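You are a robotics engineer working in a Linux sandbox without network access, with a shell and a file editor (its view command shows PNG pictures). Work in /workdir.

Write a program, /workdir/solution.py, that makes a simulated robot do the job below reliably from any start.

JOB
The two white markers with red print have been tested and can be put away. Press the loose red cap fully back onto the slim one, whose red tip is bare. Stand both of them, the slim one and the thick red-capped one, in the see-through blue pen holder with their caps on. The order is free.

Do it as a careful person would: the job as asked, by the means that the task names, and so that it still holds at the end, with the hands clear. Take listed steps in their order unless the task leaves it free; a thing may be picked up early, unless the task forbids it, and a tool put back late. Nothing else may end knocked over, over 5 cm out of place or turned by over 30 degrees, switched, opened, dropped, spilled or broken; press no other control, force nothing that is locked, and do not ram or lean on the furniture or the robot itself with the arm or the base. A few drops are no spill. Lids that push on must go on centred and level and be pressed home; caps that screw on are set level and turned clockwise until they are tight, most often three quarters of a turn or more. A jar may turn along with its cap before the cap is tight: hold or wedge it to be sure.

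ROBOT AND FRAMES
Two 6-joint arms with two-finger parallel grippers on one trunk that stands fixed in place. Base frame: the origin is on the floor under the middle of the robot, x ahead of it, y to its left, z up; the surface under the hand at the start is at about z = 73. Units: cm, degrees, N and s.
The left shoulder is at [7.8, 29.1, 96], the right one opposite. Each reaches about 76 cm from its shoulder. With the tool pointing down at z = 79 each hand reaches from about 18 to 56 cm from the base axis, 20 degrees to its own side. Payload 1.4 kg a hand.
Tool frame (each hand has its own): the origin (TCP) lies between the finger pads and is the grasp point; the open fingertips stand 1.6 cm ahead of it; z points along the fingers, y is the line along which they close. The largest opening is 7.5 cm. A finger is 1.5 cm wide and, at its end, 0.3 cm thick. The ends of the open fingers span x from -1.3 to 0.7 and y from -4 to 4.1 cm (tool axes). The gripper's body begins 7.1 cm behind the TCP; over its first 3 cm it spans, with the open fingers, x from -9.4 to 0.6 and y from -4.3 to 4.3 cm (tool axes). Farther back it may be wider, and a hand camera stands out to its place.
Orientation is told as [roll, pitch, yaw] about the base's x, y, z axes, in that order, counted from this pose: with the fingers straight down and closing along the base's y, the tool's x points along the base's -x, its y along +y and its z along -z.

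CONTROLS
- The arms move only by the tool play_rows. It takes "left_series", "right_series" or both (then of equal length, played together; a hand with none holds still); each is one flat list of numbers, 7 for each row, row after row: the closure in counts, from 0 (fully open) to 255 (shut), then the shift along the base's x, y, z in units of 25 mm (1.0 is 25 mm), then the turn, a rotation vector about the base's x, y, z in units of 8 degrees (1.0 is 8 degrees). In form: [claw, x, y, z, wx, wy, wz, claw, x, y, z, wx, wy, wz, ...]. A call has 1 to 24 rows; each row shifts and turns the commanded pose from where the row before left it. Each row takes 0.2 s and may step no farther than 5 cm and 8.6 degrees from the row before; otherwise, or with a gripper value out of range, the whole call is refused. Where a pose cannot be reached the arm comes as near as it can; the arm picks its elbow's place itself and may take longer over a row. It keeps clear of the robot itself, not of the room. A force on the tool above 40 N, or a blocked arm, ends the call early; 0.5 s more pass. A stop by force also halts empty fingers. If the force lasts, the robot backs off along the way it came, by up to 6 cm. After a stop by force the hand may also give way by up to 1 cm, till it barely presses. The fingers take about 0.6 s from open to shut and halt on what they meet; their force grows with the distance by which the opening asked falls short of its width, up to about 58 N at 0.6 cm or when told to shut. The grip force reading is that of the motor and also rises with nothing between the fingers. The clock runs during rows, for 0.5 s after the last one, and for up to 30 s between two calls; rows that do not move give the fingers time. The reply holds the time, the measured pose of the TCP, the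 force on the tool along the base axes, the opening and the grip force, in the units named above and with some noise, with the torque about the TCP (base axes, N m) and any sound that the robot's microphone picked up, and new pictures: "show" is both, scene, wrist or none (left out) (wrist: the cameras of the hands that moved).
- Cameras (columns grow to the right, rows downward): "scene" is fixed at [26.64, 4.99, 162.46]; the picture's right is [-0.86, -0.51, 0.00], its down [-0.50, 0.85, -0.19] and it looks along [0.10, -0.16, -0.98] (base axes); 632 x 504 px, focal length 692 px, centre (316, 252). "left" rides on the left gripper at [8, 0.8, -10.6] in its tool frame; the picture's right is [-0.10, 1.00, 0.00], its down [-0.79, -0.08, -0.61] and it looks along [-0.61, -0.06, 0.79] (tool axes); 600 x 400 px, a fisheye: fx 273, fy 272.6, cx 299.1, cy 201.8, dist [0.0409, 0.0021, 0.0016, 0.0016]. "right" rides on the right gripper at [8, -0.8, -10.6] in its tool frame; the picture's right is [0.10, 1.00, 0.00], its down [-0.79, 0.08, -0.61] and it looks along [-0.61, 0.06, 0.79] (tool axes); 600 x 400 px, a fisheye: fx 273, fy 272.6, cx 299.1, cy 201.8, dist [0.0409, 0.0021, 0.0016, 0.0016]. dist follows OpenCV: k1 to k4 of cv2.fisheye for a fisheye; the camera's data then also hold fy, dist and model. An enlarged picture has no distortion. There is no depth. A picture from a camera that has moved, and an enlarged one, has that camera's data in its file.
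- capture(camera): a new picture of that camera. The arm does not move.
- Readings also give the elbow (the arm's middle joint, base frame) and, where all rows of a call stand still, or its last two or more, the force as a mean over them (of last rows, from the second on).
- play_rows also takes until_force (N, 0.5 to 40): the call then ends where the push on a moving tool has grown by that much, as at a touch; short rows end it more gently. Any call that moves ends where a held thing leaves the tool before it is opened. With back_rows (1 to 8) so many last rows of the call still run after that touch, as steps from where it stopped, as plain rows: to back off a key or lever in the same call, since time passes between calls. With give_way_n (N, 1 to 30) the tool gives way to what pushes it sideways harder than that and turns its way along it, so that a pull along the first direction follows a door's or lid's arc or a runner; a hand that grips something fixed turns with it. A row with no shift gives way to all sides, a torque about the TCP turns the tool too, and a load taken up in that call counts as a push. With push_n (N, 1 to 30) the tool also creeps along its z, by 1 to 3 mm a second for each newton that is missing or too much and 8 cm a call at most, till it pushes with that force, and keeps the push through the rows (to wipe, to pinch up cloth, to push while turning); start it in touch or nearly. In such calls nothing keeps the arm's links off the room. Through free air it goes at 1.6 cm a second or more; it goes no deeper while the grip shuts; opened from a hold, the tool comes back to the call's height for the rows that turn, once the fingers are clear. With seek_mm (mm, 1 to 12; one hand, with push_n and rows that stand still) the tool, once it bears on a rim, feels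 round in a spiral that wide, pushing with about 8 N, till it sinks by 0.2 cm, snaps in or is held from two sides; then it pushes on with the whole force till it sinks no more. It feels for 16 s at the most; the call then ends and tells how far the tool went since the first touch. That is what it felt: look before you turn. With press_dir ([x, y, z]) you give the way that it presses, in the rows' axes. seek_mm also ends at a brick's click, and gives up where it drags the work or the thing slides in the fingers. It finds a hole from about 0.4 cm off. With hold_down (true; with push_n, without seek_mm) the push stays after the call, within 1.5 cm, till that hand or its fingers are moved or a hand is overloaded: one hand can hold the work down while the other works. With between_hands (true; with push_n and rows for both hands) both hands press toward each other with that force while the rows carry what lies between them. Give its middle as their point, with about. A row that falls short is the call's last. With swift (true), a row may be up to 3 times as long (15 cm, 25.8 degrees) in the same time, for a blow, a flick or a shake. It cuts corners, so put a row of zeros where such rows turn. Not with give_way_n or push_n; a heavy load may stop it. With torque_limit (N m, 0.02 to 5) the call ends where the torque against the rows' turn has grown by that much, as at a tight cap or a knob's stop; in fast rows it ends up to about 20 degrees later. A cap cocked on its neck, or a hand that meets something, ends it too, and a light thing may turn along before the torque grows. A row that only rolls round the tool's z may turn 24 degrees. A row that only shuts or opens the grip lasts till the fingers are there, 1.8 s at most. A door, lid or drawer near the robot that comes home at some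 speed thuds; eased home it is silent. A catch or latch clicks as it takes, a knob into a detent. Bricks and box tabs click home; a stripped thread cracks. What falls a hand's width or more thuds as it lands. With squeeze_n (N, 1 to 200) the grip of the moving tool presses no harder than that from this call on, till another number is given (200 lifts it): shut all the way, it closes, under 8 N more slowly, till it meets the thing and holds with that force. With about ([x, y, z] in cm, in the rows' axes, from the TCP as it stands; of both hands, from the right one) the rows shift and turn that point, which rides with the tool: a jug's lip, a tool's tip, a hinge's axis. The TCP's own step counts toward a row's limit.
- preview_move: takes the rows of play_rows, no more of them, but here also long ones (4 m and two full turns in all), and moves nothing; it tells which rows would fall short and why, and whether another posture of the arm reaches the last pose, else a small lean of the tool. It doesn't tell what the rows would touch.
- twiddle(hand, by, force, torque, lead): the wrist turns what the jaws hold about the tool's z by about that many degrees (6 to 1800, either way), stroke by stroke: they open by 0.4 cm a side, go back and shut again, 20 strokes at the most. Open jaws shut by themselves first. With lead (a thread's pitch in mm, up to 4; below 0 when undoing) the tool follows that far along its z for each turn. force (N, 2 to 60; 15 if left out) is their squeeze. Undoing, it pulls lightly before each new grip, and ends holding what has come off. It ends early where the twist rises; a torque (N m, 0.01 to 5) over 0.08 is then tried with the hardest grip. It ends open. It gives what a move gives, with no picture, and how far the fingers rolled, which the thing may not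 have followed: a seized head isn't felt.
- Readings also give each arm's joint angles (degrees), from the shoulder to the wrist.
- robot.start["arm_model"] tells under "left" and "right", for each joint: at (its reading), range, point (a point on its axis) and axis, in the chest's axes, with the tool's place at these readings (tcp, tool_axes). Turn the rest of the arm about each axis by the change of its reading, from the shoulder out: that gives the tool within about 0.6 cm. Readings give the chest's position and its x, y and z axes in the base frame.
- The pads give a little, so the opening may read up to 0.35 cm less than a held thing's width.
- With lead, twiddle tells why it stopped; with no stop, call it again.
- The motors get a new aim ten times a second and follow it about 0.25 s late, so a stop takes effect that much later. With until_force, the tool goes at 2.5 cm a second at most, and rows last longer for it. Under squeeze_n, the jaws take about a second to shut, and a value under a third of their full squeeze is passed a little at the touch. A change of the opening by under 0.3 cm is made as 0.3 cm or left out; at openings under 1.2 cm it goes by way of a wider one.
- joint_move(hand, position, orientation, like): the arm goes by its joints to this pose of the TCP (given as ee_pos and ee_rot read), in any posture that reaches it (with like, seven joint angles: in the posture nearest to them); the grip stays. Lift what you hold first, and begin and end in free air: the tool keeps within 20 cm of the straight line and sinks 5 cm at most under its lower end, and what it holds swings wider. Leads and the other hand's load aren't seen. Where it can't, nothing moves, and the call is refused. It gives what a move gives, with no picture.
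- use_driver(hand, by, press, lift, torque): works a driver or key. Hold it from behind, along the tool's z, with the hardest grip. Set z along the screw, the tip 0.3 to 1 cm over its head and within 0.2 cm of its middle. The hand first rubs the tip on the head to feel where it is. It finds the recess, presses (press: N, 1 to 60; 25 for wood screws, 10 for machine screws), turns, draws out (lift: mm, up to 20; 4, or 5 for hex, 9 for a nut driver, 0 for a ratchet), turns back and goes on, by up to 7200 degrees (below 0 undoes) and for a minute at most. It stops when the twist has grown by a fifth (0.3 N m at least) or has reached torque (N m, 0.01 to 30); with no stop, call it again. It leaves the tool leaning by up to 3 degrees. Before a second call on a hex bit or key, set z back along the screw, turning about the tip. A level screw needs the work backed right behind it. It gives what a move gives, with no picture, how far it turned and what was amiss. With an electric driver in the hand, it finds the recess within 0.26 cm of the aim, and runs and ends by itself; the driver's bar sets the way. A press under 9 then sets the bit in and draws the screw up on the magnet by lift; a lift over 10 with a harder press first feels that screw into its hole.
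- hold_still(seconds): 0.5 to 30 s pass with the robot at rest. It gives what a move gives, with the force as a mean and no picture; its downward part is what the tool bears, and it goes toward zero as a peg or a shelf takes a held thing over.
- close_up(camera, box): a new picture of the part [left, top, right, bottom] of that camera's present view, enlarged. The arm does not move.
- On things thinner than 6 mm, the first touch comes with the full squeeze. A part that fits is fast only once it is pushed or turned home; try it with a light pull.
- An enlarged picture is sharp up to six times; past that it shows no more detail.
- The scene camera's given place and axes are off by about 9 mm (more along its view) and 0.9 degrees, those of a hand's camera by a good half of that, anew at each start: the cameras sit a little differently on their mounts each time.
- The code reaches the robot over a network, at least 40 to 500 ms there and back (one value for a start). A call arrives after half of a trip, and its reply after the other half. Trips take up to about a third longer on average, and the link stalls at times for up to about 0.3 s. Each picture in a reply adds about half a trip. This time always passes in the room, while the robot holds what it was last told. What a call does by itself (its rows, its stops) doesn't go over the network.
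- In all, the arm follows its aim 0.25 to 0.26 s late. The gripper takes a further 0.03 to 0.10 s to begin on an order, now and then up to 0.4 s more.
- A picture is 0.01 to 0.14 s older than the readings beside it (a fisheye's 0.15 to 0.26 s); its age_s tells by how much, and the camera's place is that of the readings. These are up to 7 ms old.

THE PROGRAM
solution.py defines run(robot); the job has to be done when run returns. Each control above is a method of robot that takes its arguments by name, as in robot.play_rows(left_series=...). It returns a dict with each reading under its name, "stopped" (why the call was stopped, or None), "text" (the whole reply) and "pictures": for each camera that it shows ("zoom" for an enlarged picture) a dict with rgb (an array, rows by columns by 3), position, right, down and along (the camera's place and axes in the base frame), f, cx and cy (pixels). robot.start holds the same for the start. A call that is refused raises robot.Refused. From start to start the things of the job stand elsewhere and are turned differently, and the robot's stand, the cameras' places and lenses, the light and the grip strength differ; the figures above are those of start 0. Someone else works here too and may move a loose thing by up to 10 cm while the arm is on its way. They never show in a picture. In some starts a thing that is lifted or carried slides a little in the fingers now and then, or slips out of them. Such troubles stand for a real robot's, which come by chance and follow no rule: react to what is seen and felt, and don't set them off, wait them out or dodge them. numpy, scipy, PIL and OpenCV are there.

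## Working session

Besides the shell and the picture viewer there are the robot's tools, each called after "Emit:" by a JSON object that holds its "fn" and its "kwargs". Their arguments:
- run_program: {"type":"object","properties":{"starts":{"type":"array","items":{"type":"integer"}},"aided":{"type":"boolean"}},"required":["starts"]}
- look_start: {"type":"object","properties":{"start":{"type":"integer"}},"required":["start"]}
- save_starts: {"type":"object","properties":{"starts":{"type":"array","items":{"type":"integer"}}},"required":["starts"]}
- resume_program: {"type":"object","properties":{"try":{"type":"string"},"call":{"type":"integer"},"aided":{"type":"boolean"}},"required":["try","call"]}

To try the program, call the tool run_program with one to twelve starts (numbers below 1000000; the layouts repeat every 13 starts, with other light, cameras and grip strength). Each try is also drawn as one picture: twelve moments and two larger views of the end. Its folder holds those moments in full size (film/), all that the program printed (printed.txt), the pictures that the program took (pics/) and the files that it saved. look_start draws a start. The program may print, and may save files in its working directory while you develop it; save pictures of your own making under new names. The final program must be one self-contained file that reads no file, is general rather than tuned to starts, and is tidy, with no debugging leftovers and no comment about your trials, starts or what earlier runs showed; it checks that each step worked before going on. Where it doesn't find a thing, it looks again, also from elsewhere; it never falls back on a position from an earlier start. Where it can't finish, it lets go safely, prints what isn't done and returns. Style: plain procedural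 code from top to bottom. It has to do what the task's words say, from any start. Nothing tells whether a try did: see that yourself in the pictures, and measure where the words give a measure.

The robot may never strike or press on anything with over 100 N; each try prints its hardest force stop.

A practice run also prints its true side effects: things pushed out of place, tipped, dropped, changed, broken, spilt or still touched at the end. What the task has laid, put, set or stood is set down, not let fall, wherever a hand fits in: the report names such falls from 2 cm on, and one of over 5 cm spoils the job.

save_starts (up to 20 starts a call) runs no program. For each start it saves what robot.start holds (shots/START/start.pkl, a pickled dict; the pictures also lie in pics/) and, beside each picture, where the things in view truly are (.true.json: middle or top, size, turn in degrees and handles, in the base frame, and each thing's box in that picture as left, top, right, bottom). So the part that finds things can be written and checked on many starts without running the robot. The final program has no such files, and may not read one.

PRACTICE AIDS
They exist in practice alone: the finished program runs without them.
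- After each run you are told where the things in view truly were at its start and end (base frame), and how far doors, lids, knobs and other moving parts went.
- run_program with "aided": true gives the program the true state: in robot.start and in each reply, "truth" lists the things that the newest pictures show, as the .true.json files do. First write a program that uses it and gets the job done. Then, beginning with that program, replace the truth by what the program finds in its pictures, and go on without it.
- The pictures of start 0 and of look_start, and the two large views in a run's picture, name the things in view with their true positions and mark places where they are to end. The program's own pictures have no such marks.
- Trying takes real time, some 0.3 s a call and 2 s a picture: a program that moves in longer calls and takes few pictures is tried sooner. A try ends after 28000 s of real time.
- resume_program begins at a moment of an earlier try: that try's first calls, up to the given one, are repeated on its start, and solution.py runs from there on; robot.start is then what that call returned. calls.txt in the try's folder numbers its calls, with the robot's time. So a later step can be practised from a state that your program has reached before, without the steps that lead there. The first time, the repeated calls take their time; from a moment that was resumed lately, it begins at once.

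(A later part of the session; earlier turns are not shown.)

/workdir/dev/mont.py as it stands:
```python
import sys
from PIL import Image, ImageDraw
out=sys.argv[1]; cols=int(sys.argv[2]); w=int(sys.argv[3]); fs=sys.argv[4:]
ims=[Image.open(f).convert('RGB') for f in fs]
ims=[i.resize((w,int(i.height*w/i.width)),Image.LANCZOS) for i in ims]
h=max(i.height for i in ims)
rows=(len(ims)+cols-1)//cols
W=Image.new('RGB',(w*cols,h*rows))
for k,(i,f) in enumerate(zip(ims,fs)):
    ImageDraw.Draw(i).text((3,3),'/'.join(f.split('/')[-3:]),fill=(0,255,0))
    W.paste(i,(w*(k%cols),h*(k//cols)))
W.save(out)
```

View /tmp/sa.png

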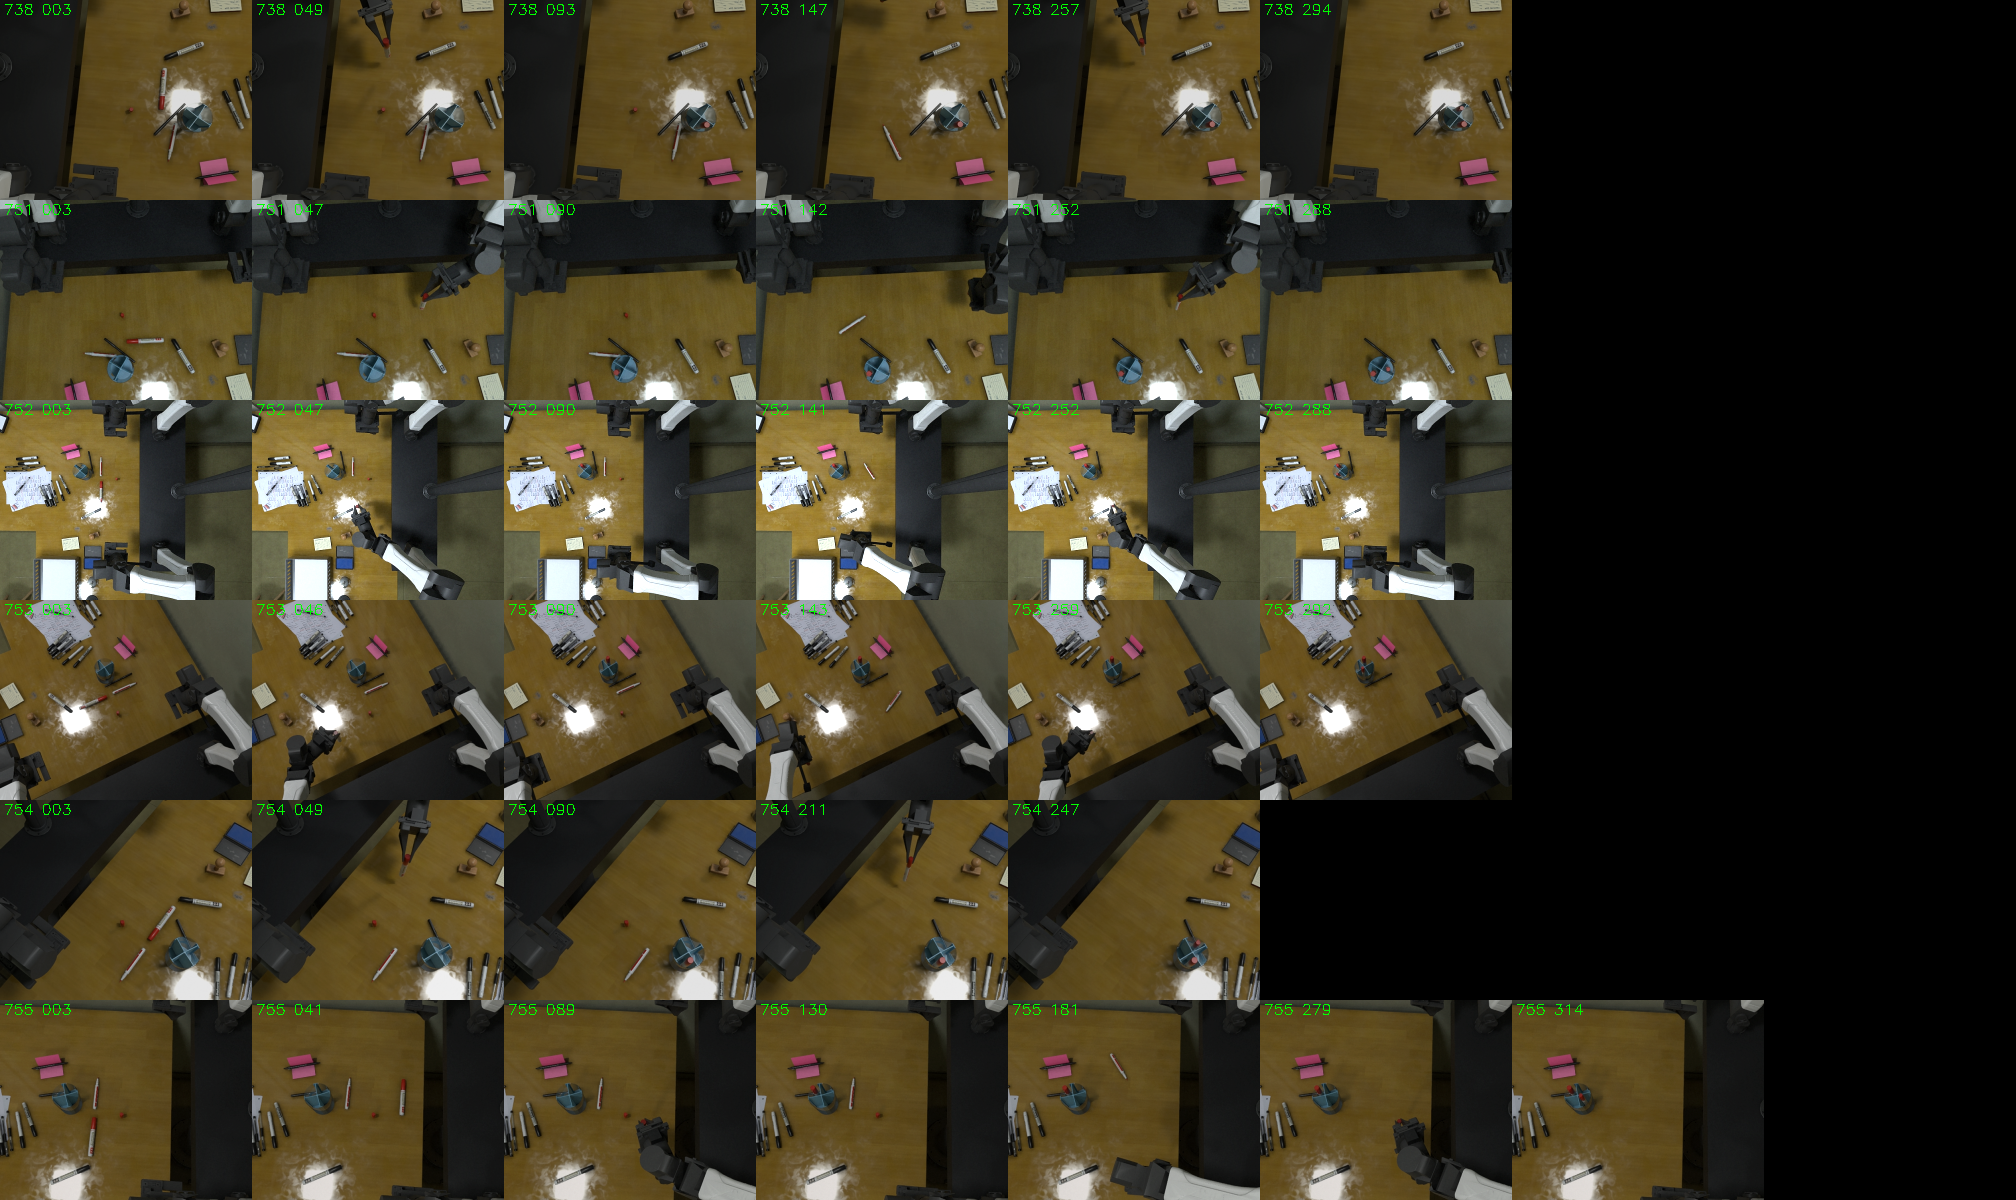

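View /tmp/sb.png

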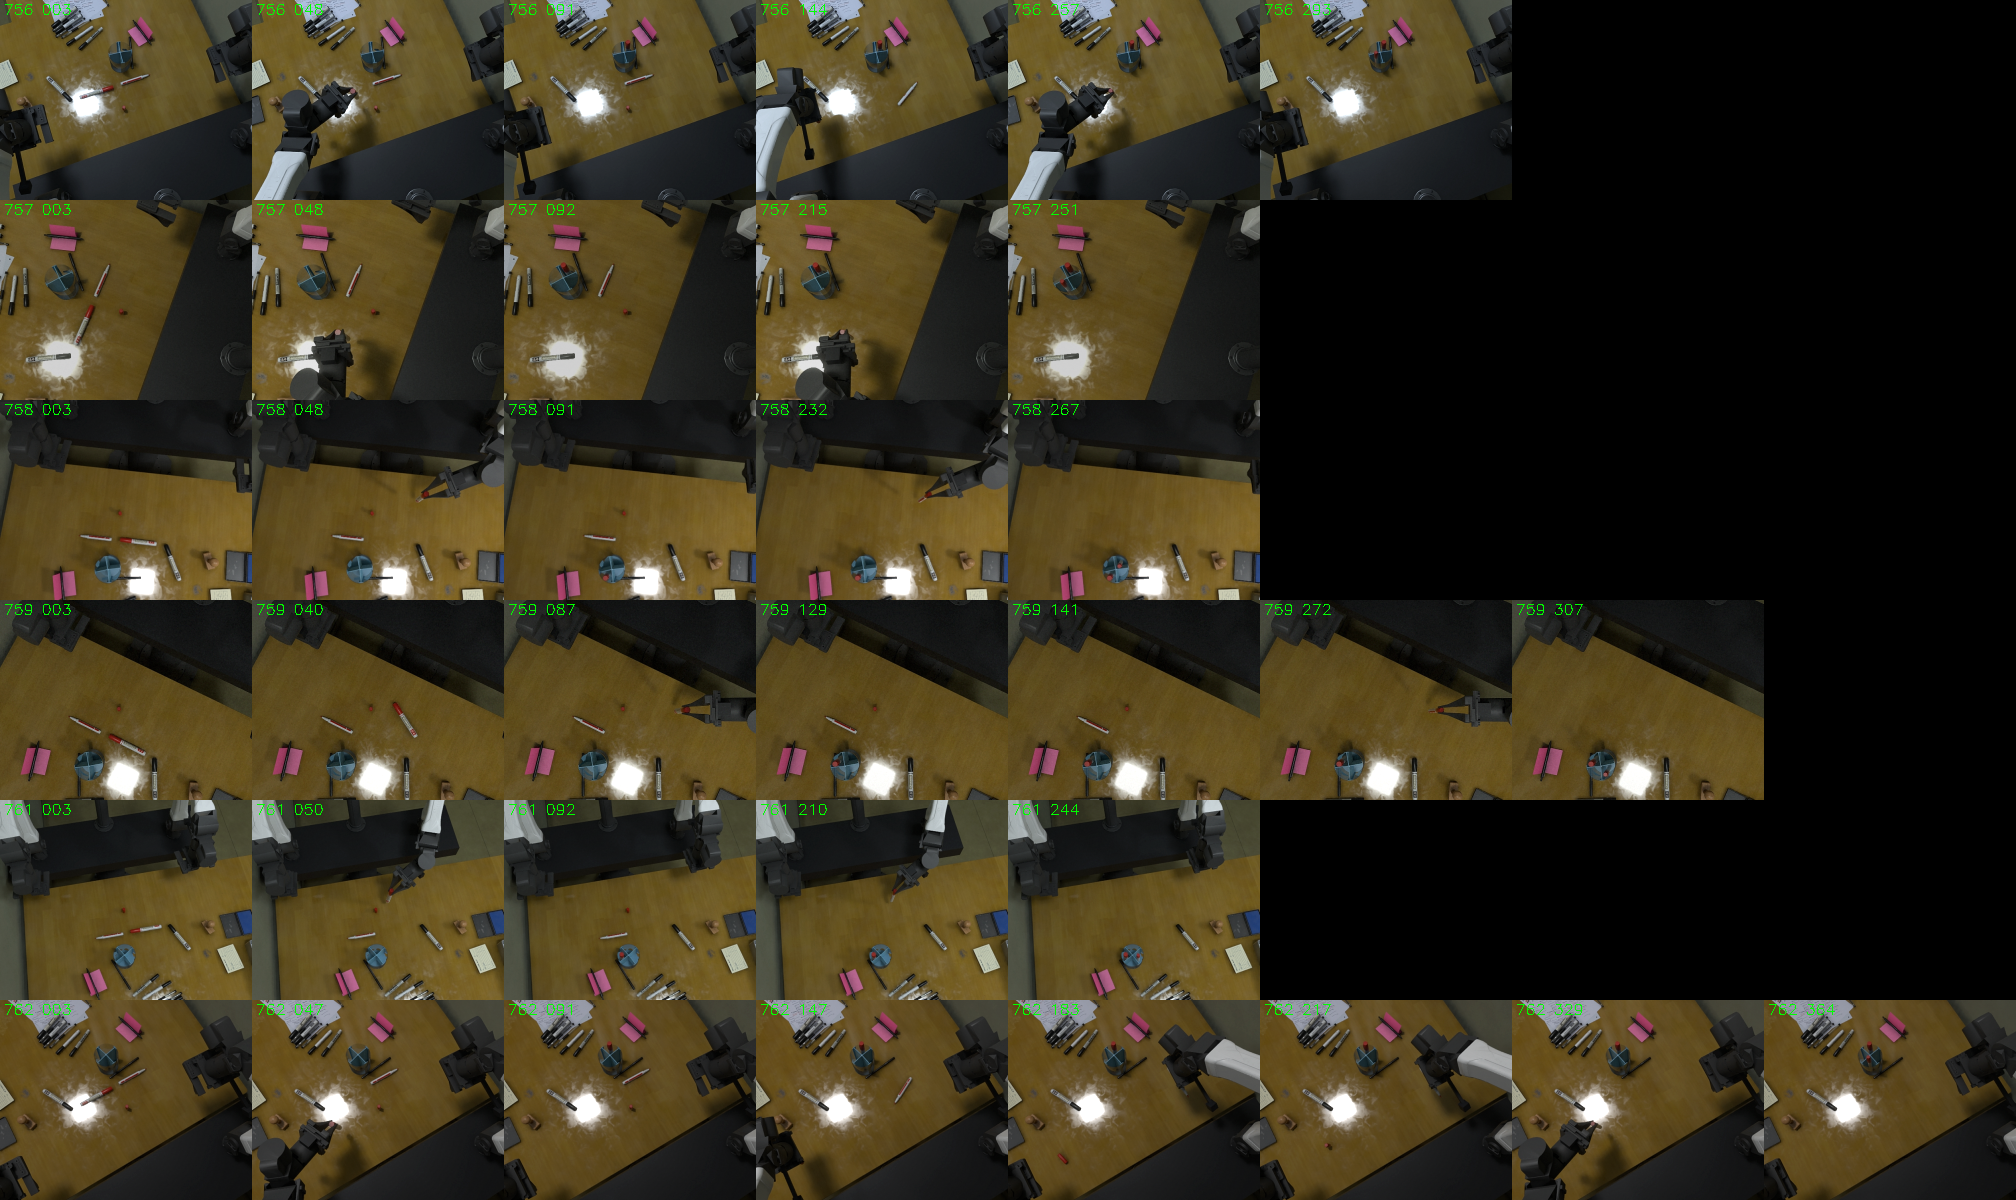

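```bash
cd /workdir/runs/042_start759/pics && fs=$(ls | grep png | awk -F_ '$1>=129 && $1<=152'); echo $fs; python3 /workdir/dev/mont.py /tmp/m.jpg 5 260 $fs; cd /workdir; grep -n -i "debug\|truth\|open(\|pickle\|start [0-9]\|trial\|todo\|imwrite" solution.py; grep -n "print(" solution.py; python3 -m py_compile solution.py && wc -l solution.py; cmp solution.py runs/042_start762/solution.py && echo "same as last run"
```

```text
129_scene.png 130_zoom.png 131_zoom.png 132_zoom.png 133_zoom.png 134_zoom.png 135_zoom.png 136_zoom.png 137_zoom.png 138_zoom.png 139_zoom.png 140_zoom.png 141_scene.png 142_zoom.png 143_zoom.png 144_zoom.png 145_zoom.png 147_zoom.png 150_zoom.png
1775:            print("A call was refused:", refusal)
1804:        print("Not done: the cap is not on the slim marker.")
1807:            print(f"Not done: the {name} marker does not stand in the holder.")
1807 solution.py
same as last run
```

View /tmp/m.jpg

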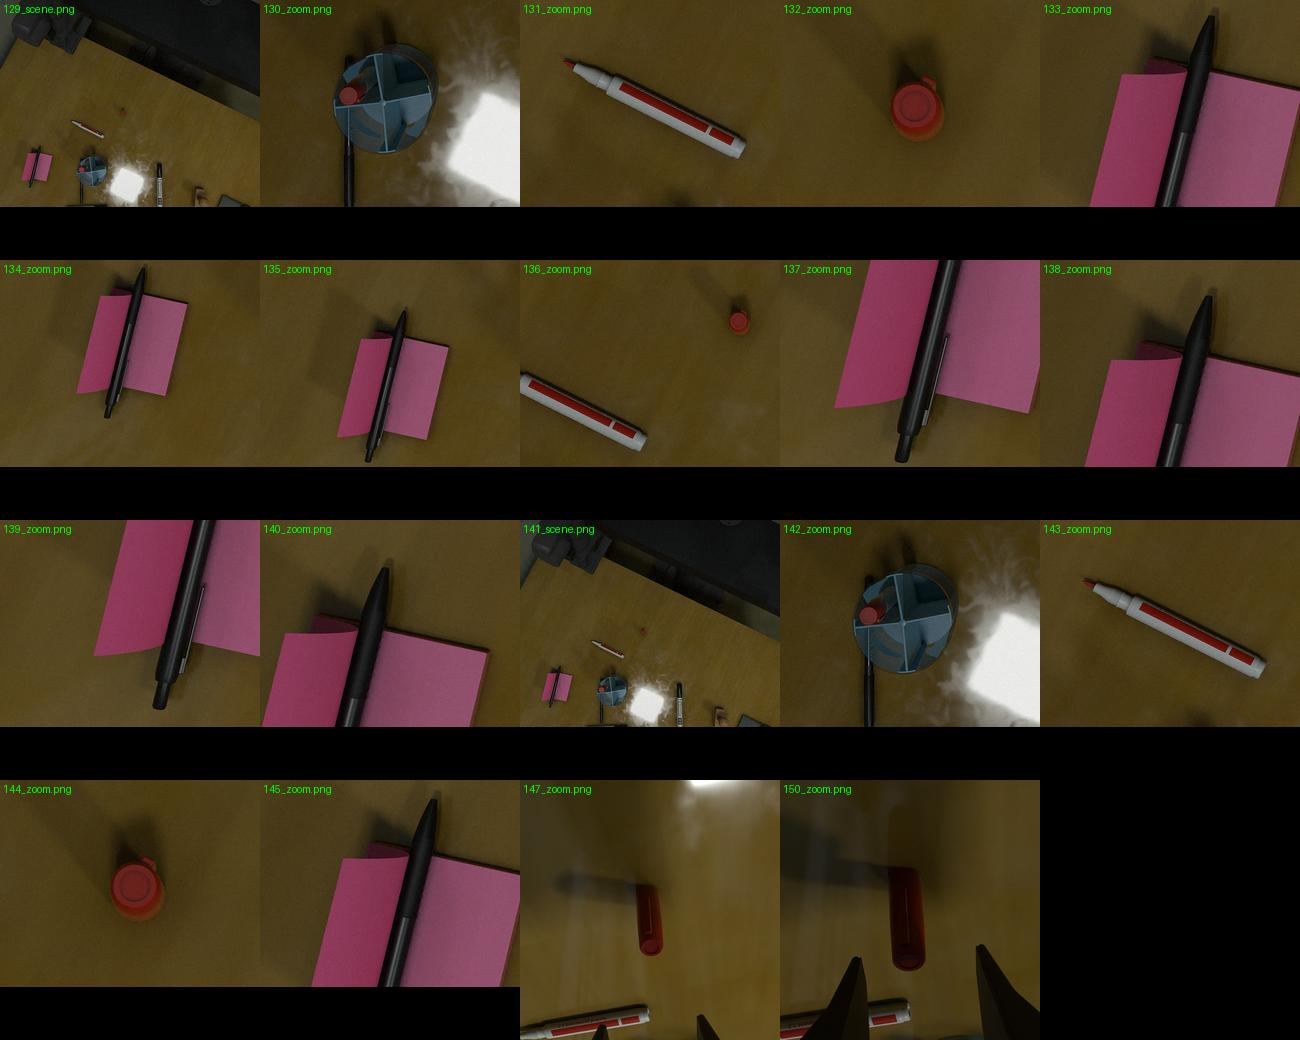

